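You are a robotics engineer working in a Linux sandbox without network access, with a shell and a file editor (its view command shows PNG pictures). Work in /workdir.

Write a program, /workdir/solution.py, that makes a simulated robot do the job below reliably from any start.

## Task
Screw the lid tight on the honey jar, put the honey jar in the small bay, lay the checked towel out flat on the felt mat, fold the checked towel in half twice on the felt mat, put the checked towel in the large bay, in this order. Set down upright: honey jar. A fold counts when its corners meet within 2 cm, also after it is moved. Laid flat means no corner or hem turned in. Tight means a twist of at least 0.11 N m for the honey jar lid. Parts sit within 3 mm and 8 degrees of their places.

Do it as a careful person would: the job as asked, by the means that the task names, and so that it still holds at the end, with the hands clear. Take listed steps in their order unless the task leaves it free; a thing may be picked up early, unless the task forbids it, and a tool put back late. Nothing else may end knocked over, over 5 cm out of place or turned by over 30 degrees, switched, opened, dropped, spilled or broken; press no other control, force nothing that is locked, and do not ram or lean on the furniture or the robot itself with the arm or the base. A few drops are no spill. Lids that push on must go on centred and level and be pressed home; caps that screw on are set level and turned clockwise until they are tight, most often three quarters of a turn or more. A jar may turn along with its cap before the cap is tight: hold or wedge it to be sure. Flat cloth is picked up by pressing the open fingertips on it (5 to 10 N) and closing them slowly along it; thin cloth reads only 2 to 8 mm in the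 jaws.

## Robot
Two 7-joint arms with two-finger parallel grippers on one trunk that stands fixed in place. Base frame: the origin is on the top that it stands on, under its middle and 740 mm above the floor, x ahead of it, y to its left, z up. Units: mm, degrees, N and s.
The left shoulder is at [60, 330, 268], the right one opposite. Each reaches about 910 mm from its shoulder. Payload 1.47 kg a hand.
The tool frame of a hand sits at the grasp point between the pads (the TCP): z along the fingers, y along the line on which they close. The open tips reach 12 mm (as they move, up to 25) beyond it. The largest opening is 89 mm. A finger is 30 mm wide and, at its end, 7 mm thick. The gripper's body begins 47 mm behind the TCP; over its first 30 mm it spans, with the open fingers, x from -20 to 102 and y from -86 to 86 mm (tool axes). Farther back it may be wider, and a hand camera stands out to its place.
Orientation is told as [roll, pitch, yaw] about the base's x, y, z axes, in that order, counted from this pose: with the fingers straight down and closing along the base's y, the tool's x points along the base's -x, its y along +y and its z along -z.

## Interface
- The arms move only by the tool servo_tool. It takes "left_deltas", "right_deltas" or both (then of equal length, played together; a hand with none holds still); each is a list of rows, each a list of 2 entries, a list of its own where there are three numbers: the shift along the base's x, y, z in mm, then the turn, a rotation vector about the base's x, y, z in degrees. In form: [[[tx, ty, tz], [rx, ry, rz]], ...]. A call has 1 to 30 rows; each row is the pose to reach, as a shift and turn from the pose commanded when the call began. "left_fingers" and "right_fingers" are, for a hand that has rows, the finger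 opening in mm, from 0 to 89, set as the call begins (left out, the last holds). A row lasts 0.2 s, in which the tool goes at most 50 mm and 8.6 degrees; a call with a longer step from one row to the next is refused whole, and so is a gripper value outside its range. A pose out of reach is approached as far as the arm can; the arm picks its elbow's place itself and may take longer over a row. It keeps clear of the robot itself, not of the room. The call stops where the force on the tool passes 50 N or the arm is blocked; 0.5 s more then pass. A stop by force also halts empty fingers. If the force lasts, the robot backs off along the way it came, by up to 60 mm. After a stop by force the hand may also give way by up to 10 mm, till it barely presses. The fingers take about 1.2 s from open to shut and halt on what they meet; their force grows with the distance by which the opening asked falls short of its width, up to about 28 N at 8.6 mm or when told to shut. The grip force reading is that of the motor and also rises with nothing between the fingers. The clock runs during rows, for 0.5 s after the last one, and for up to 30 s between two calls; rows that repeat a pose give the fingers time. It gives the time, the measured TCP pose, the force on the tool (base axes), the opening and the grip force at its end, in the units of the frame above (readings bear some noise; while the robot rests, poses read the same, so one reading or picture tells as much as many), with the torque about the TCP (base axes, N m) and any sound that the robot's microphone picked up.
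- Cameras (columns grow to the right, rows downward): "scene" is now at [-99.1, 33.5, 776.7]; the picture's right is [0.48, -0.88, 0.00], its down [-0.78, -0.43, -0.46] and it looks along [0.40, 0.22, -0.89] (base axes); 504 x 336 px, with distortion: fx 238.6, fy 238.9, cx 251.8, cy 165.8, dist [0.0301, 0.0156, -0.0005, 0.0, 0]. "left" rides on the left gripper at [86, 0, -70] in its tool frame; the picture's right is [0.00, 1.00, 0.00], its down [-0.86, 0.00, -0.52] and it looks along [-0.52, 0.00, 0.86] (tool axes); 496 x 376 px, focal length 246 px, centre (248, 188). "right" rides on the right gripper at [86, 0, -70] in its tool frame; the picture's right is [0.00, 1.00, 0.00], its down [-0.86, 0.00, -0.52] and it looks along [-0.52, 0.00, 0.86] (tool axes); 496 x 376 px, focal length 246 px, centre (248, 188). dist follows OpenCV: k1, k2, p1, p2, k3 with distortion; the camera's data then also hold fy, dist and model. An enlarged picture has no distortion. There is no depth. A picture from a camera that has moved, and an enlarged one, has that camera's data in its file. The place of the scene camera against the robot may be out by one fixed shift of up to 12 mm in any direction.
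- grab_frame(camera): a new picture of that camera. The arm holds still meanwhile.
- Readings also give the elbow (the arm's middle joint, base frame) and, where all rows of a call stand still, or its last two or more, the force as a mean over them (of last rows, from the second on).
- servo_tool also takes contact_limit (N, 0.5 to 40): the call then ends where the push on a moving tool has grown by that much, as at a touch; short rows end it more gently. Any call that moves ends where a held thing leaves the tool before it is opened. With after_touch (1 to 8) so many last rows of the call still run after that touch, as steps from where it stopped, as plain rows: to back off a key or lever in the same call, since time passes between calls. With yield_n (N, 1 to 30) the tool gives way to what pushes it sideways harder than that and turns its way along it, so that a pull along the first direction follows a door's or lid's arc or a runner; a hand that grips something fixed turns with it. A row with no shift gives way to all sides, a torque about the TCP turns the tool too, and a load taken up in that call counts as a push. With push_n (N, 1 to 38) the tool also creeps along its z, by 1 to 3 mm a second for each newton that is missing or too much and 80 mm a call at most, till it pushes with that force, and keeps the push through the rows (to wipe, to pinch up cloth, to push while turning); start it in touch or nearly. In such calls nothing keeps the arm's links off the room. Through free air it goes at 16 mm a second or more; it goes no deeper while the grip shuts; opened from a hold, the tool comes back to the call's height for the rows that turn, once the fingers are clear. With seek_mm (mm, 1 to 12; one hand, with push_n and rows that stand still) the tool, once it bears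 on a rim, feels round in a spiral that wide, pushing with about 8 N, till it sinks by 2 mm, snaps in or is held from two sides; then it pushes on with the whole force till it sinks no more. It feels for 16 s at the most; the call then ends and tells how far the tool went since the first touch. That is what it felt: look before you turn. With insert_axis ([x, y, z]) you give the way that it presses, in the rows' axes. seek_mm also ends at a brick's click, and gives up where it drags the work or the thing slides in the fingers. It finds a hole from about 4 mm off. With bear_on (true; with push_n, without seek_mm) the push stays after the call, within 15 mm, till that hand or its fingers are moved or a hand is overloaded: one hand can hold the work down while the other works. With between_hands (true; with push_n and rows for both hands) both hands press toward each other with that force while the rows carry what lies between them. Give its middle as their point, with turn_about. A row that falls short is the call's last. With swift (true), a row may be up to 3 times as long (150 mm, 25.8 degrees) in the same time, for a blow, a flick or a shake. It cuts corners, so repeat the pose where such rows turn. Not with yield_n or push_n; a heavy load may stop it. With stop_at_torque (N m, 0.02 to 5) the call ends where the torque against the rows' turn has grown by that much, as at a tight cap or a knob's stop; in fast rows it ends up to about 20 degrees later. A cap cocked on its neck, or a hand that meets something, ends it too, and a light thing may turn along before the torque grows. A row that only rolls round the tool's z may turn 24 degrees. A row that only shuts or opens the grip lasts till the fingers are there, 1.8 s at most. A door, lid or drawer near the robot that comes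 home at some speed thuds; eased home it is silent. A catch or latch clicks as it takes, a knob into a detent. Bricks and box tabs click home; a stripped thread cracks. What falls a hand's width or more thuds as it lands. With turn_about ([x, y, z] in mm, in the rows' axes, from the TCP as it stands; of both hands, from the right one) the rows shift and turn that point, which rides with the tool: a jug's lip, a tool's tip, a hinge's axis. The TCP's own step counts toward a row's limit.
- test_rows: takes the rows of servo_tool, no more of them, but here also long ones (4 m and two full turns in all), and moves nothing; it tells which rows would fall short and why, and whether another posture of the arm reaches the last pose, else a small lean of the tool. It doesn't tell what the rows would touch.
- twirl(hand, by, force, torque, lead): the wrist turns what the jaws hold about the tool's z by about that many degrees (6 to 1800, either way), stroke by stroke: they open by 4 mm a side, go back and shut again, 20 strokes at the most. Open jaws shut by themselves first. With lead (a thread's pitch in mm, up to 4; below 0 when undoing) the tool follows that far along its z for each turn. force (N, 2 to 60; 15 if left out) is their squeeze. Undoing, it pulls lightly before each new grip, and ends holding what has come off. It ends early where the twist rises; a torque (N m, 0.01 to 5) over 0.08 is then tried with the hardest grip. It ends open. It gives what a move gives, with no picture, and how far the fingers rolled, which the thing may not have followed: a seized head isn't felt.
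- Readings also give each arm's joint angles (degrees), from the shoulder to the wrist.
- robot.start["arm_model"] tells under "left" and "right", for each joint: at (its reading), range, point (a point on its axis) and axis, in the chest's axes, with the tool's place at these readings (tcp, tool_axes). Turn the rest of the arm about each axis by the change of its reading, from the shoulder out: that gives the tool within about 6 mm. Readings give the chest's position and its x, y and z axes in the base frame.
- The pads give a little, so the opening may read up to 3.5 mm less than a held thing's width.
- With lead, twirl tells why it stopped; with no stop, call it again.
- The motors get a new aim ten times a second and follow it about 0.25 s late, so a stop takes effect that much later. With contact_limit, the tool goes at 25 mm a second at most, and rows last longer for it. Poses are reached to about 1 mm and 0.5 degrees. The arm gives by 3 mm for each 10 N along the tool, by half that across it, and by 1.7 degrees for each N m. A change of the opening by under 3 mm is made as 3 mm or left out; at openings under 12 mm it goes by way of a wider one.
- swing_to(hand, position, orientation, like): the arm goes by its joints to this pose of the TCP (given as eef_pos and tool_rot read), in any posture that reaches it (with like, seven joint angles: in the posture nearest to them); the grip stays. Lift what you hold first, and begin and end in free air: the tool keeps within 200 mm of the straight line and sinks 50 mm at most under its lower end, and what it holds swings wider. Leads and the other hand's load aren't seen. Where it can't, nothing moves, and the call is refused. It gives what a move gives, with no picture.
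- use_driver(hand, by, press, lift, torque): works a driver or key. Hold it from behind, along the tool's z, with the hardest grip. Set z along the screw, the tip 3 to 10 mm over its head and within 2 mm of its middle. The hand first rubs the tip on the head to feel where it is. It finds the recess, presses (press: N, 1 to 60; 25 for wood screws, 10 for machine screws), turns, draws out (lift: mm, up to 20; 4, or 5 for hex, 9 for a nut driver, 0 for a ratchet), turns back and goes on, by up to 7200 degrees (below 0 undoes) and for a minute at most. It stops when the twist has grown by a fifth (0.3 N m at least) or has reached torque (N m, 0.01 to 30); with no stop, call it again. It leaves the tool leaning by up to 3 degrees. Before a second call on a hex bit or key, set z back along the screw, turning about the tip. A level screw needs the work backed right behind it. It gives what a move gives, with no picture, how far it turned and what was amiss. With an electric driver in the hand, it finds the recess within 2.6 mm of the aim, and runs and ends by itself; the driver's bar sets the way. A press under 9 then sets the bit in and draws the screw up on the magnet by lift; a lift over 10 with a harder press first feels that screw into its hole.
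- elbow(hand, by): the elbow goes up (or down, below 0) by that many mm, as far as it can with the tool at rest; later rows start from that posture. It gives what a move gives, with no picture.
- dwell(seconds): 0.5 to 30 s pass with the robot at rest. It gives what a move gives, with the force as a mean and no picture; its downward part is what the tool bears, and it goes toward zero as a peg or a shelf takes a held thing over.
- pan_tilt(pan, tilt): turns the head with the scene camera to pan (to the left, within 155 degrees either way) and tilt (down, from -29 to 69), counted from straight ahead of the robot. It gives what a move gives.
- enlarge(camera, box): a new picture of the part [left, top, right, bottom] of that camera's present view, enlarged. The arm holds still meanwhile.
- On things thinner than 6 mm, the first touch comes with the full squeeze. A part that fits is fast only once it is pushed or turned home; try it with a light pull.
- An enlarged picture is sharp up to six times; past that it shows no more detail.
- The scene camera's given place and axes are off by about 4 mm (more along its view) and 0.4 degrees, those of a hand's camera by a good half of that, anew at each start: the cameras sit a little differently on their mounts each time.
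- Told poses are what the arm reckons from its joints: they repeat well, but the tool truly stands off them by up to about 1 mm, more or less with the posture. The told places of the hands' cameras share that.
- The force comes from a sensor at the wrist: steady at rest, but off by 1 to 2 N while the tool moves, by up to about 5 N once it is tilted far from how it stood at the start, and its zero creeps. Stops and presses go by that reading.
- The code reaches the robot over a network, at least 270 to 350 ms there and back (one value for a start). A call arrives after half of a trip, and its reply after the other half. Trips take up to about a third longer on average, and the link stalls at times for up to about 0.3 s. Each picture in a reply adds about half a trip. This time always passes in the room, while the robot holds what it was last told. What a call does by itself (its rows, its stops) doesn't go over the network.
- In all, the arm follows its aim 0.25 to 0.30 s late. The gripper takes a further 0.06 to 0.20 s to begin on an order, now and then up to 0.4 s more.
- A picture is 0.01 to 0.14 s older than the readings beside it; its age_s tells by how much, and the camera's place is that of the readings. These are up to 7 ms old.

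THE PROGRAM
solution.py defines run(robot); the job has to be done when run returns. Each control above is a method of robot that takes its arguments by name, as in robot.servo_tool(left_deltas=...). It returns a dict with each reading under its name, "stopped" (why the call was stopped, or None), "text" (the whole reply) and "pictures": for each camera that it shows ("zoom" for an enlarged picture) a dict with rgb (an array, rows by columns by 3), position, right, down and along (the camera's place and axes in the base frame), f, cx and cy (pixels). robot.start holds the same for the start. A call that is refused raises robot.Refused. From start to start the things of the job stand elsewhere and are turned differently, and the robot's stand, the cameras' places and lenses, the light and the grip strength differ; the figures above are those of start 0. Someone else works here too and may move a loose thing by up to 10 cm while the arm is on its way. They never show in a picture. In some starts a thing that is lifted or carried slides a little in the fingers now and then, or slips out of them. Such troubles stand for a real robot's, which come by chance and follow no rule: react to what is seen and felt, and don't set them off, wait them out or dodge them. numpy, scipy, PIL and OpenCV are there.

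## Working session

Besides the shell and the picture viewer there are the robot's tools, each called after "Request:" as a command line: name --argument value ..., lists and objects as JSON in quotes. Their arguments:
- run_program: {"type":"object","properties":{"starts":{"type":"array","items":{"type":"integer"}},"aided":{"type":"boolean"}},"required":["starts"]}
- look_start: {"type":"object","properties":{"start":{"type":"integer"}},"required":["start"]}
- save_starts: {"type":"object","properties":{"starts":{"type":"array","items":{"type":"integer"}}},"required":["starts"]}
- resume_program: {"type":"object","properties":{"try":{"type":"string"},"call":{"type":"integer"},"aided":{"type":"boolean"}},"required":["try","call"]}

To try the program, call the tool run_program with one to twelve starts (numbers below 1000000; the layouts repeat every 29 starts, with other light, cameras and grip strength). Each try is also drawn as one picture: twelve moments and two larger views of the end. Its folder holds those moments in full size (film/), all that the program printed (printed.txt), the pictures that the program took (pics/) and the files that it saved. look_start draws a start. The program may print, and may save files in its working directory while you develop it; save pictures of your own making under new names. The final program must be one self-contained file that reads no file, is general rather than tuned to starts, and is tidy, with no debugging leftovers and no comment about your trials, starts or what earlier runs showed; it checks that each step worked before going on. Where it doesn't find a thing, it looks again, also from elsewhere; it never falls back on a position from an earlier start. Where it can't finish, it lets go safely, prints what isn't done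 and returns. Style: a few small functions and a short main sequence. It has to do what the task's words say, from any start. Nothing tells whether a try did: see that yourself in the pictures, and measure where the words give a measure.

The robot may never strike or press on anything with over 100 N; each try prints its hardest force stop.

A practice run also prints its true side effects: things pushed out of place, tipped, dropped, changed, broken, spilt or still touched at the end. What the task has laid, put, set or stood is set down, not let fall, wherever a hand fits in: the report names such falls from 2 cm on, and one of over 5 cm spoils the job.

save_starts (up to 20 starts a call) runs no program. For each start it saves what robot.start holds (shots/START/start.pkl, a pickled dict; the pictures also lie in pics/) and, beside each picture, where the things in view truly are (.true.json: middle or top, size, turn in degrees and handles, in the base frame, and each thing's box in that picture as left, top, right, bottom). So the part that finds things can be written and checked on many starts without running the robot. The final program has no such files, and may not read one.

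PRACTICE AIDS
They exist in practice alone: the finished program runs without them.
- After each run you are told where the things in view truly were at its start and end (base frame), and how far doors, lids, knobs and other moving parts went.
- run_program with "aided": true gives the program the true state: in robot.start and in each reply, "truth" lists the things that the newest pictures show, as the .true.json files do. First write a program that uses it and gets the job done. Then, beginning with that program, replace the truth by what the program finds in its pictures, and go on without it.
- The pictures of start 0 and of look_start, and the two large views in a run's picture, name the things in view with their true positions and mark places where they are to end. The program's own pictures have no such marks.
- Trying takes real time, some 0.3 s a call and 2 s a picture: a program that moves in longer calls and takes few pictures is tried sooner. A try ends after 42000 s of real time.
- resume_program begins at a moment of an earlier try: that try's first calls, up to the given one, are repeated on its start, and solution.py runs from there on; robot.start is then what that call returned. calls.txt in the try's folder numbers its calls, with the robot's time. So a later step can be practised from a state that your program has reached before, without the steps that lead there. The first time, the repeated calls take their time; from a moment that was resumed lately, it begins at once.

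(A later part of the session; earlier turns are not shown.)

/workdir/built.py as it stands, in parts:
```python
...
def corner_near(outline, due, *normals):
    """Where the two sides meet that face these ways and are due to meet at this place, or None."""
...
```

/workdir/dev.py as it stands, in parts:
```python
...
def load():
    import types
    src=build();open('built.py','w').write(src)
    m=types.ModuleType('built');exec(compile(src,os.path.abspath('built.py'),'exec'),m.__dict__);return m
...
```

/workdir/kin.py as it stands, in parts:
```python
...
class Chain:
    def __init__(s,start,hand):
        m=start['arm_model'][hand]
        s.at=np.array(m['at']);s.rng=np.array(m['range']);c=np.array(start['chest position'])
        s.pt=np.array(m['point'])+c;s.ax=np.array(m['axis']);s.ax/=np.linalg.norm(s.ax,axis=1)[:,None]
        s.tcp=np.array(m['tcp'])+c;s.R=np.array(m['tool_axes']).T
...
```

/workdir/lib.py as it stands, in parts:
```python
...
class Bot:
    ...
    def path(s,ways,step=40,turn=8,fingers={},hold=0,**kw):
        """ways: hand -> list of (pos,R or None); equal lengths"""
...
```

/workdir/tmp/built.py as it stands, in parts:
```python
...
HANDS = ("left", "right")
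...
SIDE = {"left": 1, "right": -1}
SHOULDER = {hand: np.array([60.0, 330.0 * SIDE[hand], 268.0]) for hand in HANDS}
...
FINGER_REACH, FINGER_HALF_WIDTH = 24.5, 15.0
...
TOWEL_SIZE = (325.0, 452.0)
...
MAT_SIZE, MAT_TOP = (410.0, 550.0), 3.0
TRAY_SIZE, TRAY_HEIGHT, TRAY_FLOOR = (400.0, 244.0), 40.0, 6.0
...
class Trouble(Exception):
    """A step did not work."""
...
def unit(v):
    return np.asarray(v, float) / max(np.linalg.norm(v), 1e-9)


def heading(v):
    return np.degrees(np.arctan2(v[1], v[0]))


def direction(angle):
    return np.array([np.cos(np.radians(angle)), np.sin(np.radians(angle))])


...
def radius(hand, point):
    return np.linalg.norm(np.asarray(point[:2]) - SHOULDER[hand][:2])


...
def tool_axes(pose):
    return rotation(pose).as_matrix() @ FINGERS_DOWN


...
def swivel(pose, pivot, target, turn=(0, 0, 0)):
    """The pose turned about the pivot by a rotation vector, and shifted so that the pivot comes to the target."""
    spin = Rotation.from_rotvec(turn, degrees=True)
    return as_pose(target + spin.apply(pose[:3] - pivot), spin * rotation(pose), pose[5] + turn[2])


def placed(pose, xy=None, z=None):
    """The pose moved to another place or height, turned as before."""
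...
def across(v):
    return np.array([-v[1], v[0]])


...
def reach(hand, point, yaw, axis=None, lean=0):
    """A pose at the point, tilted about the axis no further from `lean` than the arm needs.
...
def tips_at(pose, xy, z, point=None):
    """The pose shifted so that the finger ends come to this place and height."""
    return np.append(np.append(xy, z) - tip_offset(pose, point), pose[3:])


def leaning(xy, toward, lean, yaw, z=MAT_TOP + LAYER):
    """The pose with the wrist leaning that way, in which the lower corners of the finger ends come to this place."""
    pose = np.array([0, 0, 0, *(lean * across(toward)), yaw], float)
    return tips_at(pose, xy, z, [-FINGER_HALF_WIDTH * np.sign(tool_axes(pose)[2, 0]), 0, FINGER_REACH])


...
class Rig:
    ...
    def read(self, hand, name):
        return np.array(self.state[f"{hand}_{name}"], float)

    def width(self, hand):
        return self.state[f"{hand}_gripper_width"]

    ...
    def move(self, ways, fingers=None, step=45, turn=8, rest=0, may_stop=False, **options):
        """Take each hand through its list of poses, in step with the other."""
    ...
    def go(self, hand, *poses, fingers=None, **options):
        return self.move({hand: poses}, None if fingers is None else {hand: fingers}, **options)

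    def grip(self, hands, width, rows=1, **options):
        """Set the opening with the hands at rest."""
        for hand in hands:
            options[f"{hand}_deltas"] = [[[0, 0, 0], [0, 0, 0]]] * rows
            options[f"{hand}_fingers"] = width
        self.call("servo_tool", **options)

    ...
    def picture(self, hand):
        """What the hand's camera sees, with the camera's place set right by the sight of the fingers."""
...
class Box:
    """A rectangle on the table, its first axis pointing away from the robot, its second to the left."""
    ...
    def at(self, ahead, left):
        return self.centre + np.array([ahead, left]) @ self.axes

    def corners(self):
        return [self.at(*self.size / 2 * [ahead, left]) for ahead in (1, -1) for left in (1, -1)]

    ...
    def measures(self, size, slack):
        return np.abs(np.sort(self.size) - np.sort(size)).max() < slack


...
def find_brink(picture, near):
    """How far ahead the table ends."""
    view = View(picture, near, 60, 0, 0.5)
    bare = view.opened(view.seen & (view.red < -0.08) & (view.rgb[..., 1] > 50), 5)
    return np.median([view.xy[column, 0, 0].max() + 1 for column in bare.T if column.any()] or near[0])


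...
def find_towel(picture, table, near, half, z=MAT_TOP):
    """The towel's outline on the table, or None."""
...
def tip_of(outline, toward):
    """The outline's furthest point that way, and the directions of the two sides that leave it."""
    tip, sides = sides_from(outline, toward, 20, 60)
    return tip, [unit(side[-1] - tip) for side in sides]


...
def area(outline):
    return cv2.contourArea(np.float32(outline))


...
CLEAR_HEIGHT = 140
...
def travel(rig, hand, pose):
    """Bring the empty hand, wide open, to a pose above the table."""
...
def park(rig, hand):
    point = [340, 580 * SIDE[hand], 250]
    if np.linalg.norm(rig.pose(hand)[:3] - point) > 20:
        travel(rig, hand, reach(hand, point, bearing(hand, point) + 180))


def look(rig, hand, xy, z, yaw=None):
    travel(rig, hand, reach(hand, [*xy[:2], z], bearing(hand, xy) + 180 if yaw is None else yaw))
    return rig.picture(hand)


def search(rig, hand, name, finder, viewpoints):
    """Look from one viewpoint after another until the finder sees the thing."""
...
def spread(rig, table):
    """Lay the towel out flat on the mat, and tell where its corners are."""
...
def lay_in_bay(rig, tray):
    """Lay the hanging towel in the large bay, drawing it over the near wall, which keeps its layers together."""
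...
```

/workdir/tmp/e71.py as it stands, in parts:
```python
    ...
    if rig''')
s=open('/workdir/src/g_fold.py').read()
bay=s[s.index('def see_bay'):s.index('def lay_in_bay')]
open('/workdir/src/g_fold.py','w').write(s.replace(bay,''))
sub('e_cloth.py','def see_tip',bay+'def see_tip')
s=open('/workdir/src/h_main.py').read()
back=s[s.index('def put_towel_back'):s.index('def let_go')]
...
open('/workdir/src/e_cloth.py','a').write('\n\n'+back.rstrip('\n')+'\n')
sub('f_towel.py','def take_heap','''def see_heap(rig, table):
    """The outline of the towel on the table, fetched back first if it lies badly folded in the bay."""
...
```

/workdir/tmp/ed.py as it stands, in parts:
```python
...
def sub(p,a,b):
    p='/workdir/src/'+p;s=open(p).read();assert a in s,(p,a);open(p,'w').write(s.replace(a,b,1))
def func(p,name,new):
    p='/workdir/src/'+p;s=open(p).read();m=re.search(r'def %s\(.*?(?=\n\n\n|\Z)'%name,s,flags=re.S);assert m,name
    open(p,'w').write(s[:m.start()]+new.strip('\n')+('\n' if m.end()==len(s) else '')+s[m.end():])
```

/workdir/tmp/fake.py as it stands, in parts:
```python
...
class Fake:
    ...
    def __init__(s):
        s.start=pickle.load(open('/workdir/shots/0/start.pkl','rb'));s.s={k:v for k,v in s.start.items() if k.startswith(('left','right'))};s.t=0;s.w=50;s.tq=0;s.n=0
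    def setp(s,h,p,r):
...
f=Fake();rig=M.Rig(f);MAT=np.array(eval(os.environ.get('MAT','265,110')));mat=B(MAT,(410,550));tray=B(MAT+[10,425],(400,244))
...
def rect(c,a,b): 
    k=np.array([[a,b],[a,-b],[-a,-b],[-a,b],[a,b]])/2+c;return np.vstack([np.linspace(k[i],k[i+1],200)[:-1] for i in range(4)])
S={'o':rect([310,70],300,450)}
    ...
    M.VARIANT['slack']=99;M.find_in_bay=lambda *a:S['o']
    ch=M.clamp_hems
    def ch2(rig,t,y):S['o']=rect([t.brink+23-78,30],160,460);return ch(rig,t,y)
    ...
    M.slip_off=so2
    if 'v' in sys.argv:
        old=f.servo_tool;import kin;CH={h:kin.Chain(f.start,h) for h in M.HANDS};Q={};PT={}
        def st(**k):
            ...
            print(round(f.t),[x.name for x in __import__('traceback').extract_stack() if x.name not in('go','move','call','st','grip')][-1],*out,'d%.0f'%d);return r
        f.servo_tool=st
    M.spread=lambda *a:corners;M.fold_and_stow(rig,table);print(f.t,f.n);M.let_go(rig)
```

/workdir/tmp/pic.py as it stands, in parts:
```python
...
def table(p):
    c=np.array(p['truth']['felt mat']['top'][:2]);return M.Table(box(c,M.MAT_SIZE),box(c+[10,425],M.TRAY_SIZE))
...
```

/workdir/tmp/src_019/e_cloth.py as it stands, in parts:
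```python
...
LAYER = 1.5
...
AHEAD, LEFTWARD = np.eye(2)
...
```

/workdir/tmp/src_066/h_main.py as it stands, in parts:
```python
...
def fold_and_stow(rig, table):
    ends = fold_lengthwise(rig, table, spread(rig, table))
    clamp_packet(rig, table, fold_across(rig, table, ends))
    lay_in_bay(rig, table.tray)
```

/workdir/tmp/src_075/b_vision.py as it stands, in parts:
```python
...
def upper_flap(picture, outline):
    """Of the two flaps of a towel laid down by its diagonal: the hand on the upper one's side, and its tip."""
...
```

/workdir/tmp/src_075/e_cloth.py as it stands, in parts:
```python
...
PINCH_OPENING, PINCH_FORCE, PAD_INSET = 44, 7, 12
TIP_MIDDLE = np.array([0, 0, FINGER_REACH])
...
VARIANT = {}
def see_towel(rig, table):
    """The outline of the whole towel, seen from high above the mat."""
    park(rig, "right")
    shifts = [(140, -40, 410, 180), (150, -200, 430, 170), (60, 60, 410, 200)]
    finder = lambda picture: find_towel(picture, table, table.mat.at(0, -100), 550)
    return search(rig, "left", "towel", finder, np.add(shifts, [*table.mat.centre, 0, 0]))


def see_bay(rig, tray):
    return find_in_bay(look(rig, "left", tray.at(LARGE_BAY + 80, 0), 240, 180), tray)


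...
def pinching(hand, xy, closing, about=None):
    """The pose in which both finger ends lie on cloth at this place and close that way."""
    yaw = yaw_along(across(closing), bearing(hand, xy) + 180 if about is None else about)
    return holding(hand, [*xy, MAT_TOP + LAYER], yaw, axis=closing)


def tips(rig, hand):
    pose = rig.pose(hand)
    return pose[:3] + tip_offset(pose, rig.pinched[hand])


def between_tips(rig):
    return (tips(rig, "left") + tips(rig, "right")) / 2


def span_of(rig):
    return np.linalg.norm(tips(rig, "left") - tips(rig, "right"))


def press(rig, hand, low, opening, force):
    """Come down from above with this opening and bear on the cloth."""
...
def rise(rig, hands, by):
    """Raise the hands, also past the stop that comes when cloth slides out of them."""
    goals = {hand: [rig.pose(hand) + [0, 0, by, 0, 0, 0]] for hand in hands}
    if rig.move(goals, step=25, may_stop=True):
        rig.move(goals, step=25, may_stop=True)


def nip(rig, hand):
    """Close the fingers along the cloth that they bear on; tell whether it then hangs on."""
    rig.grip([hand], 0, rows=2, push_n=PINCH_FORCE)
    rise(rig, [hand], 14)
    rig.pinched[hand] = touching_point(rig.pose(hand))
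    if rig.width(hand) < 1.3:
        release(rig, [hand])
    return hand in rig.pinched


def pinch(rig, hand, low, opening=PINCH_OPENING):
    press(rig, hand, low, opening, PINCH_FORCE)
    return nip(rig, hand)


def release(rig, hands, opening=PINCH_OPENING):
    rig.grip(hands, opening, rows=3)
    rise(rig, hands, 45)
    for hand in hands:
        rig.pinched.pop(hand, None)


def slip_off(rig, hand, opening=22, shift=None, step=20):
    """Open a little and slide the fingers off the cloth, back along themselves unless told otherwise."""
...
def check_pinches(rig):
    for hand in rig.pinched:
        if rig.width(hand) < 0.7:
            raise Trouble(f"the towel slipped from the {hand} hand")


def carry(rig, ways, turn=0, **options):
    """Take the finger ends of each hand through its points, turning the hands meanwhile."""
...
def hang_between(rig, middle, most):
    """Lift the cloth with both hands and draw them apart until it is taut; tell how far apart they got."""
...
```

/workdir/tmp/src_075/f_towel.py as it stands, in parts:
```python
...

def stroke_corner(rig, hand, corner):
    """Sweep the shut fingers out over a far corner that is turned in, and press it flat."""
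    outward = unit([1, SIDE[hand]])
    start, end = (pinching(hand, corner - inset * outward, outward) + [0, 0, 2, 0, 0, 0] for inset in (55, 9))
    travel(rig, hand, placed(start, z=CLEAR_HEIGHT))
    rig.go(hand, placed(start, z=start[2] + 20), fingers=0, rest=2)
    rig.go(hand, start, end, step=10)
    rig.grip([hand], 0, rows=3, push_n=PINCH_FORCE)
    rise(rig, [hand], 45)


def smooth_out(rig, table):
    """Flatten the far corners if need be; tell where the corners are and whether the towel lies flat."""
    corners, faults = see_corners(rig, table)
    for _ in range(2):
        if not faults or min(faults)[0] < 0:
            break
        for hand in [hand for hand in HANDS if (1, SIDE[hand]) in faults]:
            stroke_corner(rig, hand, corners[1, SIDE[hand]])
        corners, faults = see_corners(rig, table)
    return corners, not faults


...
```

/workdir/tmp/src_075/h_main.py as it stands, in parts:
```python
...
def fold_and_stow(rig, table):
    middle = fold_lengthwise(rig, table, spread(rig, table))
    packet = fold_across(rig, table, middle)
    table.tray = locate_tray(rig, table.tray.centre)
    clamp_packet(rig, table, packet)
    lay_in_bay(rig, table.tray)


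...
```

View /workdir/tmp/m.png

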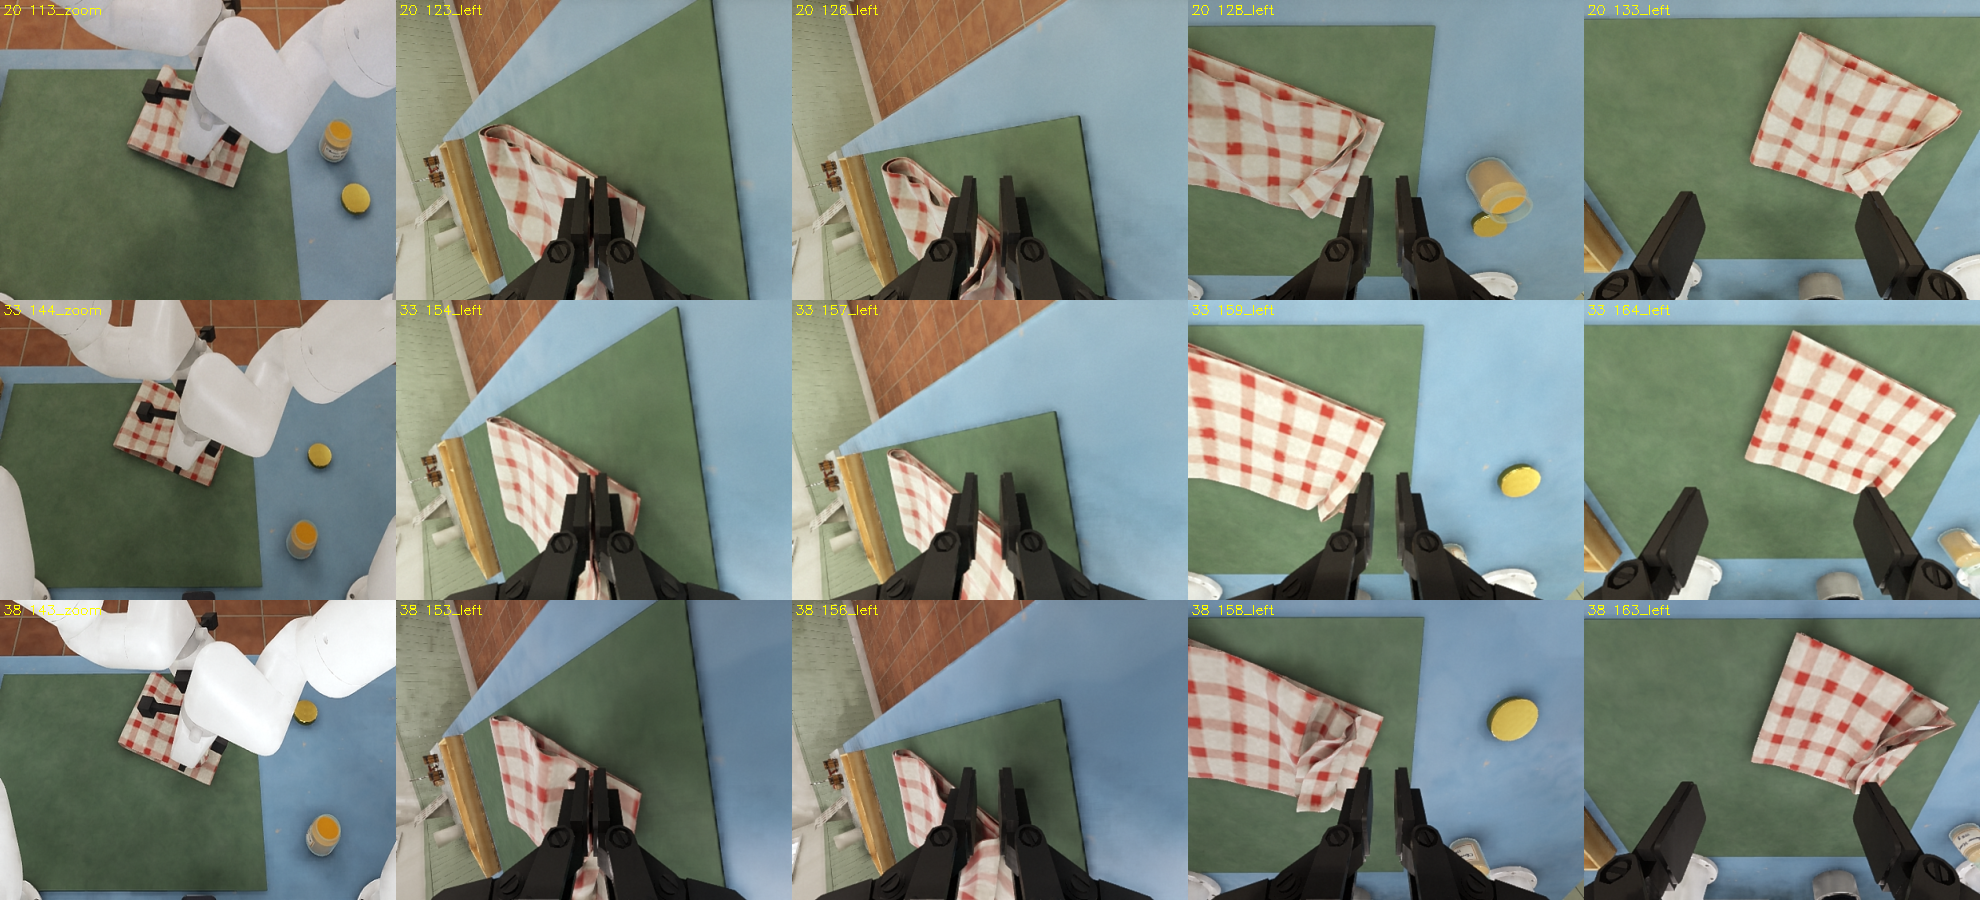

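```bash
cd /workdir && cat > src/g_fold.py <<'EOF'
# ---------------------------------------------------------------- folding the towel

PACKET_SIZE = np.divide(TOWEL_SIZE, 2)
STRIP_DEPTH, SKEW, JUT, CORNER_DEPTH, CREASE_REACH = 147, 21, 24, 17, 812
OUTWARD, ALONG = direction(-SKEW), direction(90 - SKEW)
PACKET_TOP = MAT_TOP + 6 * LAYER


def see_side(rig, hand, table, near, outward, height, yaw, level=MAT_TOP):
    """The middle of the towel's side that faces outward, the way it truly faces, and the outline."""
    outline = find_towel(look(rig, hand, near, height, yaw), table, near, 1.3 * height + 40, level)
    if outline is None:
        raise Trouble("the towel was not where it had been")
    ends = [outline[np.argmax(outline @ (0.6 * outward + way * across(outward)))] for way in (1, -1)]
    middle, outward = sum(ends) / 2, across(unit(ends[1] - ends[0]))
    close = outline[(np.abs((outline - middle) @ across(outward)) < 25) & ((outline - middle) @ outward > -45)]
    if not len(close):
        raise Trouble("the towel's side is not straight")
    print("side", ends)
    return middle + outward * np.median((close - middle) @ outward), outward, outline


def check_packet(outline, place):
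    if outline is None:
        raise Trouble(f"the folded towel is not seen {place}")
    box = Box(outline)
    print("packet", place, box.centre, box.size, area(outline) / box.size.prod())
    if not box.measures(np.add(PACKET_SIZE, 11), VARIANT.get("slack", 25)):
        raise Trouble(f"the towel is not folded evenly {place}")
    return box


def draw_strip(rig, table, span):
    """Draw the hanging halves in over the table's edge, askew, until only their left corners jut over it."""
    x = table.brink + JUT - STRIP_DEPTH * OUTWARD[0] - PAD_INSET * ALONG[0]
    handy = SHOULDER["right"][1] + np.sqrt(CREASE_REACH**2 - (x - SHOULDER["right"][0]) ** 2)
    crease = np.array([x, np.clip(handy, *table.mat.centre[1] + [160, 235])])
    beyond = crease + OUTWARD * (table.brink + 20 + span * ALONG[0] - x) / OUTWARD[0]
    ways = lambda *stages: {hand: [[*(xy - (hand == "right") * span * ALONG), z] for xy, z in stages] for hand in HANDS}
    carry(rig, ways((beyond, 180), (beyond, 50)), heading(ALONG) - heading(tips(rig, "left") - tips(rig, "right")))
    carry(rig, ways((crease + 70 * OUTWARD, 30), (crease, MAT_TOP + 5)), step=25)


def fold_lengthwise(rig, table, corners):
    """Lift the towel by the middles of its short sides, so that the halves hang together, and lay it down again.

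    Tell where the ends of the crease lie.
    """
    near = [table.brink, corners[1, 1][1]]
    table.brink = find_brink(look(rig, "left", np.subtract(near, [100, 0]), CLEAR_HEIGHT, 180), near)
    for hand in HANDS:
        middle, yaw = (corners[1, SIDE[hand]] + corners[-1, SIDE[hand]]) / 2, 180 + 90 * SIDE[hand]
        middle, outward, _ = see_side(rig, hand, table, middle, SIDE[hand] * LEFTWARD, 160, yaw)
        if not pinch(rig, hand, pinching(hand, middle - PAD_INSET * outward, across(outward), yaw)):
            raise Trouble("the towel's side could not be pinched")
    draw_strip(rig, table, hang_between(rig, [*between_tips(rig)[:2], 180], span_of(rig) + 8) - 3)
    ends = {hand: tips(rig, hand)[:2] for hand in HANDS}
    release(rig, HANDS, 24)
    return ends


def strip_corner(ends, hand):
    """Where the strip's two corners at that hand's end are due."""
    return ends[hand] + STRIP_DEPTH * OUTWARD + SIDE[hand] * PAD_INSET * ALONG


def see_right_corner(rig, table, due):
    """Where the left hand's camera sees the strip's right corners, if that is about where they are due."""
    outline = find_towel(dict(rig.picture("left"), fingers=[]), table, due - 40 * (OUTWARD - ALONG), 130, MAT_TOP + 2)
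    seen = None if outline is None else corner_near(outline, due, OUTWARD, -ALONG)
    print("corner", due, seen)
    return due if seen is None else seen


def edgewise(point):
    """The pose of the left hand that points to the right, camera outward, with the inner corner of its fingers here."""
    pose = np.array([0, 0, 0, *(75 * direction(168)), 168])
    return pose + np.append(point - tool_axes(pose) @ [-FINGER_HALF_WIDTH, 0, FINGER_REACH], [0, 0, 0])


def clamp_corners(rig, table, corner):
    """Take the jutting corners flat between the left pads."""
    beside = lambda out, back, z: edgewise([table.brink + out, corner[1] - CORNER_DEPTH + back, z])
    rig.go("left", placed(rig.pose("left"), z=CLEAR_HEIGHT), reach("left", [table.brink - 30, corner[1] + 15, 170], 180), fingers=60)
    rig.go("left", beside(45, 15, 90), beside(40, 15, 0))
    rig.go("left", beside(3, 0, 0), contact_limit=3, may_stop=True)
    rig.grip(["left"], 0)
    pose = rig.pose("left")
    rig.pinched["left"] = np.array([(np.append(corner, 0) - pose[:3]) @ tool_axes(pose)[:, 0], 0, FINGER_REACH])
    print("corners", corner, rig.width("left"))
    if rig.width("left") < 1.8:
        raise Trouble("the towel's corners could not be gripped")


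def pinch_crease(rig, end):
    """Pinch the crease with the right hand where the left one held it."""
    lean = np.clip((radius("right", end) - 700) / 4.2, 12, 38)
    low = leaning(end - 8 * ALONG + 4 * OUTWARD, -ALONG, lean, 180 + heading(ALONG))
    low[3:5] -= 3 * ALONG
    rig.go("right", rig.pose("right") + [0, 0, 40, 0, 0, 0], placed(low, z=low[2] + 75), turn=8.5)
    if not any(pinch(rig, "right", low, opening) for opening in (48, 62)):
        raise Trouble("the towel's crease could not be pinched")


def smooth_flap(rig, end):
    """Let the right hand slip off the flap, and sweep it out to the flap's end, which it left curled."""
    slip_off(rig, "right", shift=[0, 0, 45])
    sweep = lambda back, z: leaning(end + back * ALONG + VARIANT.get("line", 8) * OUTWARD, -ALONG, 16, 180 + heading(ALONG), z)
    rig.picture("right")
    rig.go("right", sweep(135, 65), sweep(135, PACKET_TOP + 2), fingers=VARIANT.get("comb", 22))
    rig.go("right", sweep(0, PACKET_TOP + VARIANT.get("skim", 1)), step=12)
    rise(rig, ["right"], 60)
    rig.picture("right")
    rig.go("right", np.array([300, -330, 170, 0, 0, 230]))


def fold_across(rig, table, ends):
    """Carry the strip's left end over to its right end."""
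    clamp_corners(rig, table, strip_corner(ends, "left"))
    pinch_crease(rig, ends["left"])
    poses, starts = {hand: rig.pose(hand) for hand in HANDS}, {hand: tips(rig, hand)[:2] for hand in HANDS}
    mirrored = {hand: np.array([0.98, -1]) * ([OUTWARD, ALONG] @ (starts[hand] - strip_corner(ends, "left"))) for hand in HANDS}
    shorts = {"left": VARIANT.get("lag", 20), "right": VARIANT.get("short", 55)}

    def pose_at(hand, corner, short, share, z, turn):
        goal = corner + (mirrored[hand] + [VARIANT.get("out", 4), short]) @ [OUTWARD, ALONG]
        turn = turn if hand == "left" else min(2 * share, 1) * (VARIANT.get("lean", 16) - np.linalg.norm(poses[hand][3:5]))
        turned = swivel(poses[hand], poses[hand][:3], poses[hand][:3], [*(turn * OUTWARD), 0])
        return tips_at(turned, starts[hand] + share * (goal - starts[hand]), z, rig.pinched[hand])

    def carry_end(corner, *stages):
        rig.move({hand: [pose_at(hand, corner, shorts[hand], *stage) for stage in stages] for hand in HANDS}, step=22, turn=6)
        check_pinches(rig)

    corner = strip_corner(ends, "right")
    carry_end(corner, (0.04, 45, 5), (0.27, 115, 35), (0.55, 150, 55), (0.8, 95, 55))
    corner = see_right_corner(rig, table, corner)
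    carry_end(corner, (1, 20, 55))
    smooth_flap(rig, corner - STRIP_DEPTH * OUTWARD)
    rig.go("left", pose_at("left", corner, VARIANT.get("spare", 4), 1, PACKET_TOP + 4, VARIANT.get("upright", 82)), step=10, turn=4)
    rig.picture("left")
    slip_off(rig, "left", 14, [*(-VARIANT.get("sweep", 38) * ALONG), -3], 8)
    rig.picture("left")
    rise(rig, ["left"], 60)
    rig.picture("left")
    return check_packet(see_towel(rig, table), "on the mat")


# ---------------------------------------------------------------- stowing the towel

CLAMP_OPENING, CLAMP_ASIDE, CLAMP_DEPTH, TRAIL = 70, 15, 32, 140


def slanted(point, facing, slant, part=TIP_MIDDLE):
    """The pose whose wrist leans the way the packet's crease faces, with that part of the fingers at the point."""
    pose = np.array([0, 0, 0, *(slant * across(facing)), 90 + heading(facing)])
    return pose + np.append(point - tool_axes(pose) @ part, [0, 0, 0])


def pinch_crease_end(rig, corner, facing):
    """Pinch the packet's corner where all its layers join; the right hand comes in from the robot's side."""
    inward = -across(facing)
    for opening in (36, 46, 56):
        low = leaning(corner + 9 * inward - (opening / 2 - 8) * facing, -inward, 22, 360 + heading(inward))
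        if np.linalg.norm(low[:3] - rig.pose("right")[:3]) > 100:
            travel(rig, "right", low + [-60, -120, 120, 0, 0, 0])
            rig.go("right", low + [-25, 0, 75, 0, 0, 0], fingers=opening)
        press(rig, "right", low, opening, PINCH_FORCE)
        if nip(rig, "right", -VARIANT.get("follow", 0) * facing):
            return
    raise Trouble("the folded towel's corner could not be pinched")


def clamp_packet(rig, table, packet):
    """Take all four layers flat between the left pads, while the right hand raises the crease by one end."""
    crease, facing, outline = see_side(rig, "left", table, packet.centre + 90 * ALONG, ALONG, 170, 180, 9)
    spot, lower_finger = crease - CLAMP_ASIDE * across(facing), [0, CLAMP_OPENING / 2 + 7, FINGER_REACH - 7]
    scoop = lambda inset, z: slanted([*(spot - inset * facing), z], facing, 52, np.multiply(lower_finger, [1, -1, 1]))
    rig.go("left", scoop(-70, 90), fingers=CLAMP_OPENING)
    pinch_crease_end(rig, tip_of(outline, 0.8 * facing + across(facing))[0], facing)
    pinched = rig.pose("right")
    rig.go("right", pinched + [*(-12 * facing), 50, 0, 0, 0], step=20)
    check_pinches(rig)
    rig.go("left", scoop(-30, MAT_TOP + 10))
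    rig.go("left", scoop(-15, MAT_TOP + 3), scoop(CLAMP_DEPTH, MAT_TOP + 3), step=12)
    rig.go("right", placed(pinched, z=pinched[2] + 5), step=15)
    slip_off(rig, "right")
    rig.go("right", rig.pose("right") + [-30, -150, 50, 0, 0, 0])
    park(rig, "right")
    rig.grip(["left"], 0)
    rig.picture("left")
    rig.pinched["left"] = TIP_MIDDLE
    print("clamp", rig.width("left"))
    if rig.width("left") < 2:
        raise Trouble("the folded towel could not be gripped")
    return facing


def draw_into_bay(rig, tray, facing):
    """Draw the packet along the table and over the wall into the large bay, so that its layers stay one on another."""
    wall, start = -TRAY_SIZE[1] / 2, tips(rig, "left")[:2]
    lane, high = VARIANT.get("lane", -8), VARIANT.get("high", 85)
    stages = [[*(start + 15 * facing), 34], [*(0.7 * tray.at(lane, wall - 50) + 0.3 * start), 40], [*tray.at(lane, wall - 50), high],
              [*tray.at(lane, wall + 50), high], [*tray.at(lane, wall + VARIANT.get("end", 212)), VARIANT.get("drop", 42)]]
    tail, poses = start - TRAIL * facing, []
    for point in np.vstack([np.linspace(*pair, 5)[1:] for pair in zip(stages, stages[1:])]):
        facing = unit(point[:2] - tail)
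        tail = point[:2] - TRAIL * facing
        poses.append(slanted(point, facing, VARIANT.get("slant", 45)))
    for part in (poses[:4], poses[4:10], poses[10:]):
        rig.go("left", *part, step=22)
        rig.picture("left")
    check_pinches(rig)
    slip_off(rig, "left", 24)
    check_packet(see_bay(rig, tray), "in the large bay")
EOF
grep -n "def corner_near" -A16 tmp/src_069/*.py | cut -d- -f3- | head -30; cat tmp/ed.py
python3 - <<'EOF'
import sys;sys.path.insert(0,'/workdir/tmp')
from ed import *
sub('h_main.py','''    middle = fold_lengthwise(rig, table, spread(rig, table))
    packet = fold_across(rig, table, middle)
''','''    ends = fold_lengthwise(rig, table, spread(rig, table))
    packet = fold_across(rig, table, ends)
''')
sub('h_main.py','''    clamp_packet(rig, table, packet)
    lay_in_bay(rig, table.tray)
''','''    draw_into_bay(rig, table.tray, clamp_packet(rig, table, packet))
''')
sub('e_cloth.py','''def nip(rig, hand):
    """Close the fingers along the cloth that they bear on; tell whether it then hangs on."""
    rig.grip([hand], 0, rows=2, push_n=PINCH_FORCE)
''','''def nip(rig, hand, shift=(0, 0)):
    """Close the fingers along the cloth that they bear on; tell whether it then hangs on."""
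    if np.any(shift):
        rig.go(hand, rig.pose(hand) + [*shift, 0, 0, 0, 0], fingers=0, step=8, push_n=PINCH_FORCE)
    rig.grip([hand], 0, rows=2, push_n=PINCH_FORCE)
''')
EOF
python3 - <<'EOF'
import sys;sys.path.insert(0,'/workdir')
import dev,numpy as np
M=dev.load()
pose=np.array([0,0,0,*(52*M.across(M.LEFTWARD)),180]);print(M.tool_axes(pose).round(2))
EOF
```

```text
tmp/src_069/b_vision.py:240:def corner_near(outline, due, *normals):
    """Where the two sides meet that face these ways and are due to meet at this place, or None."""
    local, lines = (outline - due) @ np.transpose(normals), []
    for off, along in (local.T, local.T[::-1]):
        side = (np.abs(off) < 22) & (along < -30) & (along > -130)
        if side.sum() < 30:
            return None
        lines.append(np.polyfit(along[side], off[side], 1))
    (first, a), (second, b) = lines
    return due + (np.linalg.solve([[1, -first], [-second, 1]], [a, b]) - RIM) @ np.array(normals)


def upper_flap(picture, outline):
    """Of the two flaps of a towel laid down by its diagonal: the hand on the upper one's side, and its tip."""
    flaps = {hand: tip_of(outline, np.array([1, 0.5 * SIDE[hand]])) for hand in HANDS}
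    left, right = flaps["left"][0], flaps["right"][0]
    shorter, longer = sorted((left, right), key=lambda tip: tip[0])
import re
def sub(p,a,b):
    p='/workdir/src/'+p;s=open(p).read();assert a in s,(p,a);open(p,'w').write(s.replace(a,b,1))
def func(p,name,new):
    p='/workdir/src/'+p;s=open(p).read();m=re.search(r'def %s\(.*?(?=\n\n\n|\Z)'%name,s,flags=re.S);assert m,name
    open(p,'w').write(s[:m.start()]+new.strip('\n')+('\n' if m.end()==len(s) else '')+s[m.end():])
[[ 1.  -0.   0. ]
 [-0.  -0.6 -0.8]
 [ 0.   0.8 -0.6]]
```

```bash
cd /workdir && python3 - <<'EOF'
import sys,re;sys.path.insert(0,'/workdir/tmp')
from ed import *
old=open('/workdir/tmp/src_069/b_vision.py').read()
fn=re.search(r'def corner_near\(.*?(?=\n\n\n)',old,flags=re.S)[0]
sub('b_vision.py','def upper_flap(',fn+'\n\n\ndef upper_flap(')
sub('g_fold.py','''[0, CLAMP_OPENING / 2 + 7, FINGER_REACH - 7]
    scoop = lambda inset, z: slanted([*(spot - inset * facing), z], facing, 52, np.multiply(lower_finger, [1, -1, 1]))''','''[0, -CLAMP_OPENING / 2 - 7, FINGER_REACH - 7]
    scoop = lambda inset, z: slanted([*(spot - inset * facing), z], facing, 52, lower_finger)''')
s=open('/workdir/tmp/fake.py').read()
a=s.index("    ch=M.clamp_hems");b=s.index("    if 'v' in sys.argv")
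s=s[:a]+'''    M.corner_near=lambda o,due,*n:due
    sf=M.smooth_flap
    def sf2(rig,end):
        c=end+73*M.OUTWARD+113*M.ALONG;S['o']=rect([0,0],170,236)@np.array([M.OUTWARD,M.ALONG])+c;return sf(rig,end)
    M.smooth_flap=sf2
'''+s[b:]
s=s.replace("        old=f.servo_tool;import kin","        old=f.servo_tool;import kin")
open('/workdir/tmp/fake.py','w').write(s)
EOF
for m in 265,110; do MAT=$m python3 tmp/fake.py v | grep -vE '^(near|flat|trails|span|side)' | cut -c1-190 | tail -52; done
```

```text
corners [549.  303.5] 4
291 pinch_crease r[411 344 107  12  -8 249]q[61 59  3 52 -5 55 -4]e0 d162
292 press r[411 344 107  12  -8 249]q[61 59  3 52 -5 55 -4]e0 d162
294 press r[411 344  32  12  -8 249]q[61 65  3 54 -6 47 -4]e0 d193
295 press r[411 344  32  12  -8 249]q[61 65  3 54 -6 47 -4]e0 d193
296 nip r[411 344  32  12  -8 249]q[61 65  3 54 -6 47 -4]e0 d193
298 rise r[411 344  46  12  -8 249]q[61 63  3 54 -5 49 -4]e0 d186
303 carry_end l[429 -10 120 -22  -1 163]q[ 35   8   4 132  32  30  -5]e0 r[306  54 123  14  -8 249]q[ 55  -2   3 144   1  22 -12]e0 d119
corner [ 382.4 -130.6] [ 382.4 -130.6]
305 carry_end l[401 -86  45 -22  -1 163]q[ 46  23   4 126  39  18  -4]e0 r[280 -18  48  14  -8 249]q[ 53   0   3 160   8   4 -21]e0 d116
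306 slip_off r[280 -18  48  14  -8 249]q[ 53   0   3 160   8   4 -21]e0 d116
308 slip_off r[280 -18  93  14  -8 249]q[ 52 -10   3 160   5  14 -19]e0 d102
309 smooth_flap r[304  52  42  15  -6 249]q[ 55  12   4 145  16   8 -26]e0 d79
313 smooth_flap r[255 -74  41  15  -6 249]q[ 58  -7   3 168  44   4 -53]e0 d166
314 rise r[255 -74 101  15  -6 249]q[ 49 -25   4 169  18  20 -32]e0 d151
316 smooth_flap r[ 300 -330  170    0    0  230]q[ -2 -46   2 164   2  62 -51]e0 d315
319 fold_across l[ 392 -111   42    4  -11  161]q[ 54  29   2 112 -19  38  52]e0 d219
320 slip_off l[ 392 -111   42    4  -11  161]q[ 54  29   2 112 -19  38  52]e0 d219
322 slip_off l[ 378 -146   39    4  -11  161]q[ 58  33   2 106 -19  41  54]e0 d182
324 rise l[ 378 -146   99    4  -11  161]q[ 58  26   2 104 -16  48  51]e0 d182
328 travel r[ 340 -580  250    0    0  138]q[-43 -19   1 132   0  67   0]e0 d399
329 withdraw l[ 370 -149  140    4  -11  161]q[ 59  23   2 103 -15  53  50]e0 d373
334 travel l[405  70 410   0   0 180]q[36 -7  1 94  0 92 37]e0 d526
packet on the mat [353.8   1.4] [170. 236.] 0.9999999709953975
343 clamp_packet l[431 160 134 -49  19 159]q[  1  10   0 130  51  73 -51]e0 d642
348 pinch_crease_end r[301 128 108  -8 -21 339]q[-95 -49 159  70 173 -63  95]e0 d155
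349 press r[326 128 108  -8 -21 339]q[-99 -51 160  67 173 -64  92]e0 d142
351 press r[326 128  33  -8 -21 339]q[-99 -58 161  68 173 -56  95]e0 d193
352 press r[326 128  33  -8 -21 339]q[-99 -58 161  68 173 -56  95]e0 d193
354 nip r[326 128  33  -8 -21 339]q[-99 -58 161  68 173 -56  95]e0 d193
355 rise r[326 128  47  -8 -21 339]q[-99 -56 161  68 173 -58  95]e0 d183
356 clamp_packet r[322 117  97  -8 -21 339]q[-98 -49 161  72 171 -60  94]e0 d159
358 clamp_packet l[416 123  57 -49  19 159]q[  7  20   0 132  59  63 -59]e0 d118
360 clamp_packet l[394  65  50 -49  19 159]q[ 16  20   1 134  67  58 -59]e0 d85
361 clamp_packet r[326 128  52  -8 -21 339]q[-99 -56 161  68 173 -58  95]e0 d106
363 slip_off r[326 128  52  -8 -21 339]q[-99 -56 161  68 173 -58  95]e0 d106
365 slip_off r[300 138 121  -8 -21 339]q[-96 -51 161  65 172 -67  95]e0 d84
366 clamp_packet r[270 -12 171  -8 -21 339]q[-90 -16 161 112 160 -56 104]e0 d192
371 travel r[ 340 -580  250    0    0  138]q[-100   58  105  107  125  -93 -125]e0 d769
372 clamp_packet l[394  65  50 -49  19 159]q[ 16  20   1 134  67  58 -59]e0 d769
clamp 4
376 draw_into_bay l[300 285  57 -44  -9 191]q[-21 -12  -1 169  60  53 -62]e0 d912
379 draw_into_bay l[264 430 102 -44  -9 192]q[-54  -9  -2 155  32  72 -65]e0 d920
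382 draw_into_bay l[266 642  59 -45  -2 183]q[-66  29  -2 110  19  83 -75]e0 d1077
384 slip_off l[266 642  59 -45  -2 183]q[-66  29  -2 110  19  83 -75]e0 d1077
385 slip_off l[263 695 112 -45  -2 183]q[-69  32  -2  96  17  95 -73]e0 d1091
386 withdraw l[262 723 140 -45  -2 183]q[-70  35  -2  87  16 101 -72]e0 d1102
391 travel l[310 535 240   0   0 180]q[-39 -29   0 142   0  67 -39]e0 d856
packet in the large bay [353.8   1.4] [170. 236.] 0.9999999709953975
391.00000000000045 200
392 open_up l[310 535 240   0   0 180]q[-39 -29   0 142   0  67 -39]e0 d856
393 open_up r[ 340 -580  250    0    0  138]q[-100   58  105  107  125  -93 -125]e0 d856
```

```bash
cd /workdir && python3 - <<'EOF'
import sys,re,pickle;sys.path.insert(0,'/workdir/tmp')
from ed import *
st=pickle.load(open('/workdir/shots/0/start.pkl','rb'))
print([j['range'] for j in (st['arm_model']['left']['joints'] if 'joints' in st['arm_model']['left'] else [])] or st['arm_model']['left'])
func('f_towel.py','stroke_corner','''
def stroke(rig, hand, start, end, z):
    """Sweep the shut fingers over the cloth at this height, and press it flat where they end."""
    start, end = (pinching(hand, xy, unit(end - start)) + [0, 0, z - MAT_TOP - LAYER, 0, 0, 0] for xy in (start, end))
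    if np.linalg.norm(start[:2] - rig.pose(hand)[:2]) > 200:
        travel(rig, hand, placed(start, z=CLEAR_HEIGHT))
    rig.go(hand, placed(start, z=start[2] + 45), start, fingers=0, step=25)
    rig.go(hand, end, step=12)
    rig.grip([hand], 0, rows=3, push_n=PINCH_FORCE)
    rise(rig, [hand], 45)
''')
sub('f_towel.py','''            stroke_corner(rig, hand, corners[1, SIDE[hand]])
''','''            corner, outward = corners[1, SIDE[hand]], unit([1, SIDE[hand]])
            stroke(rig, hand, corner - 55 * outward, corner - 9 * outward, MAT_TOP + 3.5)
''')
s=open('/workdir/src/g_fold.py').read()
a=s.index('def smooth_flap');b=s.index('def fold_across')
s=s[:a]+s[b:]
a=s.index('    smooth_flap(rig, corner');b=s.index('    return check_packet(see_towel')
s=s[:a]+'''    slip_off(rig, "right")
    rig.go("right", np.array([300, -330, 170, 0, 0, 230]))
    rig.go("left", pose_at("left", corner, VARIANT.get("spare", 4), 1, PACKET_TOP + 4, VARIANT.get("upright", 82)), step=10, turn=4)
    rig.picture("left")
    slip_off(rig, "left", 14, [*(-VARIANT.get("sweep", 38) * ALONG), -3], 8)
    rig.picture("left")
    rise(rig, ["left"], 45)
    for inset in VARIANT.get("lines", (130, 30)):
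        end = corner - inset * OUTWARD
        rig.picture("left")
        stroke(rig, "left", end + (125 if inset > 80 else 70) * ALONG, end + 12 * ALONG, PACKET_TOP + VARIANT.get("skim", 1))
    rig.picture("left")
'''+s[b:]
open('/workdir/src/g_fold.py','w').write(s)
s=open('/workdir/tmp/fake.py').read()
s=s.replace('''    sf=M.smooth_flap
    def sf2(rig,end):
        c=end+73*M.OUTWARD+113*M.ALONG;S['o']=rect([0,0],170,236)@np.array([M.OUTWARD,M.ALONG])+c;return sf(rig,end)
    M.smooth_flap=sf2
''','''    def sf2(rig,t,due):
        c=due-81*M.OUTWARD+113*M.ALONG;S['o']=rect([0,0],170,236)@np.array([M.OUTWARD,M.ALONG])+c;return due
    M.see_right_corner=sf2
''')
s=s.replace("        f.servo_tool=st","""        f.servo_tool=st
        sw=f.swing_to
        def sw2(hand,**k):Q.pop(hand,None);return sw(hand,**k)
        f.swing_to=sw2
        if os.environ.get('FINE'):
            mv=rig.move
            def mv2(ways,*a,**k):
                for i in range(len(next(iter(ways.values())))):r=mv({h:ways[h][i:i+1] for h in ways},*a,**k)
                return r
            rig.move=mv2""")
open('/workdir/tmp/fake.py','w').write(s)
EOF
for m in 215,110; do FINE=1 MAT=$m python3 tmp/fake.py v | grep -vE '^(near|flat|trails|span|side)' | cut -c1-130 | tail -68 | uniq -f1; done
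```

```text
{'at': [-40.17, -29.17, 22.96, 133.4, 11.34, 74.13, 156.95], 'range': [[-175.0, 175.0], [-116.0, 118.0], [-175.0, 175.0], [-3.0, 181.0], [-175.0, 175.0], [-95.0, 178.0], [-175.0, 175.0]], 'point': [[60.0, 330.0, 0.0], [60.0, 330.0, 0.0], [-49.1, 237.9, 255.9], [-3.6, 249.5, 279.4], [324.6, 372.4, 258.7], [324.6, 372.4, 258.7], [394.5, 402.2, 161.7]], 'axis': [[0.0, 0.0, -1.0], [-0.6451, 0.7641, 0.0], [0.3724, 0.3144, -0.8732], [-0.3337, 0.9233, 0.1901], [-0.8851, -0.3763, 0.2739], [-0.391, 0.9204, 0.001], [0.0008, -0.0008, 1.0]], 'slides': [False, False, False, False, False, False, False], 'tcp': [394.4, 402.3, 11.9], 'tool_axes': [[-1.0, 0.0005, 0.0008], [0.0005, 1.0, 0.0008], [-0.0008, 0.0008, -1.0]]}
311 mv2 l[492 291  54 -69  14 167]q[-22  41   1 108  52  88 -65]e0 r[356 330  72  10  -7 249]q[65 52  3 69 -6 47  1]e0 d194
313 mv2 l[457 197 135 -40   5 165]q[ -1   3   1 135  49  59 -48]e0 r[326 246 142  12  -8 249]q[ 63  27   3 100  -6  39   1]e0 d164
315 mv2 l[415  85 175 -22  -1 163]q[ 25 -10   3 141  29  41 -10]e0 r[288 143 178  14  -8 249]q[ 62   4   3 126  -4  34  -2]e0 d121
317 mv2 l[379 -10 120 -22  -1 163]q[ 40   1   4 140  34  27  -2]e0 r[255  52 123  14  -8 249]q[ 60  -6   3 149  -3  21  -3]e0 d121
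319 mv2 l[351 -86  45 -22  -1 163]q[ 51  18   4 133  44  14  -4]e0 r[229 -20  48  14  -8 249]q[ 57  -4   3 166  -7   3  -1]e0 d118
321 slip_off r[229 -20  48  14  -8 249]q[ 57  -4   3 166  -7   3  -1]e0 d118
322 mv2 r[218 -38 120  14  -8 249]q[ 60 -27   2 168   0  23  -7]e0 d116
325 mv2 r[ 300 -330  170    0    0  230]q[  1 -46  -1 164  -1  62 -49]e0 d303
327 mv2 l[ 342 -111   42    4  -11  161]q[ 59  25   2 118 -20  37  57]e0 d210
329 slip_off l[ 342 -111   42    4  -11  161]q[ 59  25   2 118 -20  37  57]e0 d210
330 mv2 l[ 328 -146   39    4  -11  161]q[ 62  29   2 111 -19  39  59]e0 d174
332 mv2 l[ 328 -146   84    4  -11  161]q[ 62  24   2 111 -17  45  57]e0 d175
334 mv2 l[256  33  82   0   0 159]q[ 55  -6   1 151   0  35  35]e0 d365
336 mv2 l[256  33  38   0   0 159]q[ 55   2   1 152   0  26  36]e0 d365
338 mv2 l[215 -73  38   0   0 159]q[ 67  13   2 137  -1  30  48]e0 d271
340 stroke l[215 -73  38   0   0 159]q[ 67  13   2 137  -1  30  48]e0 d271
341 mv2 l[215 -73  82   0   0 159]q[ 67   6   2 136   0  38  48]e0 d271
343 mv2 l[329 -54  82   0   0 159]q[ 54  12   1 128   0  40  34]e0 d277
344 mv2 l[329 -54  38   0   0 159]q[ 54  18   1 129  -1  33  34]e0 d277
346 mv2 l[ 309 -109   38    0    0  159]q[ 59  23   1 121  -1  36  40]e0 d222
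348 stroke l[ 309 -109   38    0    0  159]q[ 59  23   1 121  -1  36  40]e0 d222
349 mv2 l[ 309 -109   82    0    0  159]q[ 59  18   1 120  -1  42  40]e0 d222
354 travel r[ 340 -580  250    0    0  138]q[-42 -19   0 132   0  67   0]e0 d422
355 mv2 l[ 309 -109  140    0    0  159]q[ 59  12   1 117   0  51  40]e0 d394
360 travel l[355  70 410   0   0 180]q[ 41 -14   0 102   0  92  41]e0 d495
packet on the mat [297.2   3.9] [170. 236.] 0.9999997310232159
369 mv2 l[374 163 134 -49  19 159]q[  2   1  -1 141  51  71 -53]e0 d636
374 mv2 r[244 130 108  -8 -21 339]q[ 76  16   0 118 -28  52 -64]e0 d243
375 mv2 r[269 130 108  -8 -21 339]q[ 74  17   0 117 -29  51 -66]e0 d224
377 mv2 r[269 130  33  -8 -21 339]q[ 73  26   0 118 -33  42 -60]e0 d240
378 press r[269 130  33  -8 -21 339]q[ 73  26   0 118 -33  42 -60]e0 d240
380 nip r[269 130  33  -8 -21 339]q[ 73  26   0 118 -33  42 -60]e0 d240
381 mv2 r[269 130  47  -8 -21 339]q[ 73  24   0 118 -32  44 -62]e0 d237
382 mv2 r[265 119  97  -8 -21 339]q[ 74  17   0 120 -30  49 -65]e0 d236
383 mv2 l[360 125  57 -49  19 159]q[  9  13  -1 143  62  61 -63]e0 d187
385 mv2 l[355 111  50 -49  19 159]q[ 12  13  -1 144  65  59 -63]e0 d173
386 mv2 l[338  68  50 -49  19 159]q[ 20  13   0 145  72  56 -63]e0 d136
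388 mv2 r[269 130  52  -8 -21 339]q[ 73  24   0 118 -32  44 -62]e0 d141
390 slip_off r[269 130  52  -8 -21 339]q[ 73  24   0 118 -32  44 -62]e0 d141
391 mv2 r[243 140 121  -8 -21 339]q[ 77  17   0 115 -27  54 -65]e0 d143
393 mv2 r[213 -10 171  -8 -21 339]q[ 77 -16   0 144 -26  57 -67]e0 d253
398 travel r[ 340 -580  250    0    0  138]q[-42 -19   0 132   0  67   0]e0 d608
399 clamp_packet l[338  68  50 -49  19 159]q[ 20  13   0 145  72  56 -63]e0 d608
clamp 4
400 mv2 l[318 132  53 -44   8 170]q[ 15  -1   0 158  74  47 -59]e0 d621
402 mv2 l[294 184  54 -45   1 179]q[  6 -10  -1 168  73  47 -60]e0 d631
403 mv2 l[271 235  56 -45  -4 186]q[ -9 -18  -1 175  65  51 -60]e0 d624
405 mv2 l[248 286  57 -44  -8 190]q[-28 -22  -2 178  52  56 -62]e0 d602
406 mv2 l[239 309  69 -44  -9 192]q[-38 -26  -2 177  44  62 -61]e0 d584
408 mv2 l[230 333  80 -44 -10 193]q[-46 -27  -2 175  38  66 -61]e0 d570
409 mv2 l[221 356  91 -44 -11 194]q[-53 -27  -2 173  33  71 -63]e0 d562
410 mv2 l[213 380 102 -43 -12 195]q[-59 -26  -3 169  29  74 -64]e0 d562
411 mv2 l[213 405 102 -44 -10 193]q[-60 -19  -3 164  27  74 -67]e0 d590
413 mv2 l[214 430 102 -44  -8 191]q[-62 -14  -3 159  25  75 -69]e0 d616
414 mv2 l[214 455 102 -44  -7 189]q[-63  -9  -3 154  24  76 -71]e0 d639
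415 mv2 l[215 480 102 -45  -6 188]q[-64  -4  -3 149  22  77 -72]e0 d661
417 mv2 l[215 521  92 -45  -5 186]q[-66   5  -3 141  20  77 -75]e0 d702
418 mv2 l[216 561  81 -45  -4 185]q[-67  12  -3 133  18  78 -76]e0 d739
419 mv2 l[216 602  70 -45  -3 184]q[-69  20  -3 124  17  80 -78]e0 d774
421 mv2 l[216 642  59 -45  -2 183]q[-70  27  -3 114  15  82 -79]e0 d806
422 slip_off l[216 642  59 -45  -2 183]q[-70  27  -3 114  15  82 -79]e0 d806
424 mv2 l[214 695 112 -45  -2 183]q[-72  30  -3 100  14  94 -77]e0 d819
425 mv2 l[212 723 140 -45  -2 183]q[-74  32  -3  91  13 101 -77]e0 d831
429 travel l[260 535 240   0   0 180]q[-46 -38   0 148   0  70 -46]e0 d536
packet in the large bay [297.2   3.9] [170. 236.] 0.9999997310232159
429.40000000000066 238
431 open_up l[260 535 240   0   0 180]q[-46 -38   0 148   0  70 -46]e0 d536
432 open_up r[ 340 -580  250    0    0  138]q[-42 -19   0 132   0  67   0]e0 d536
```

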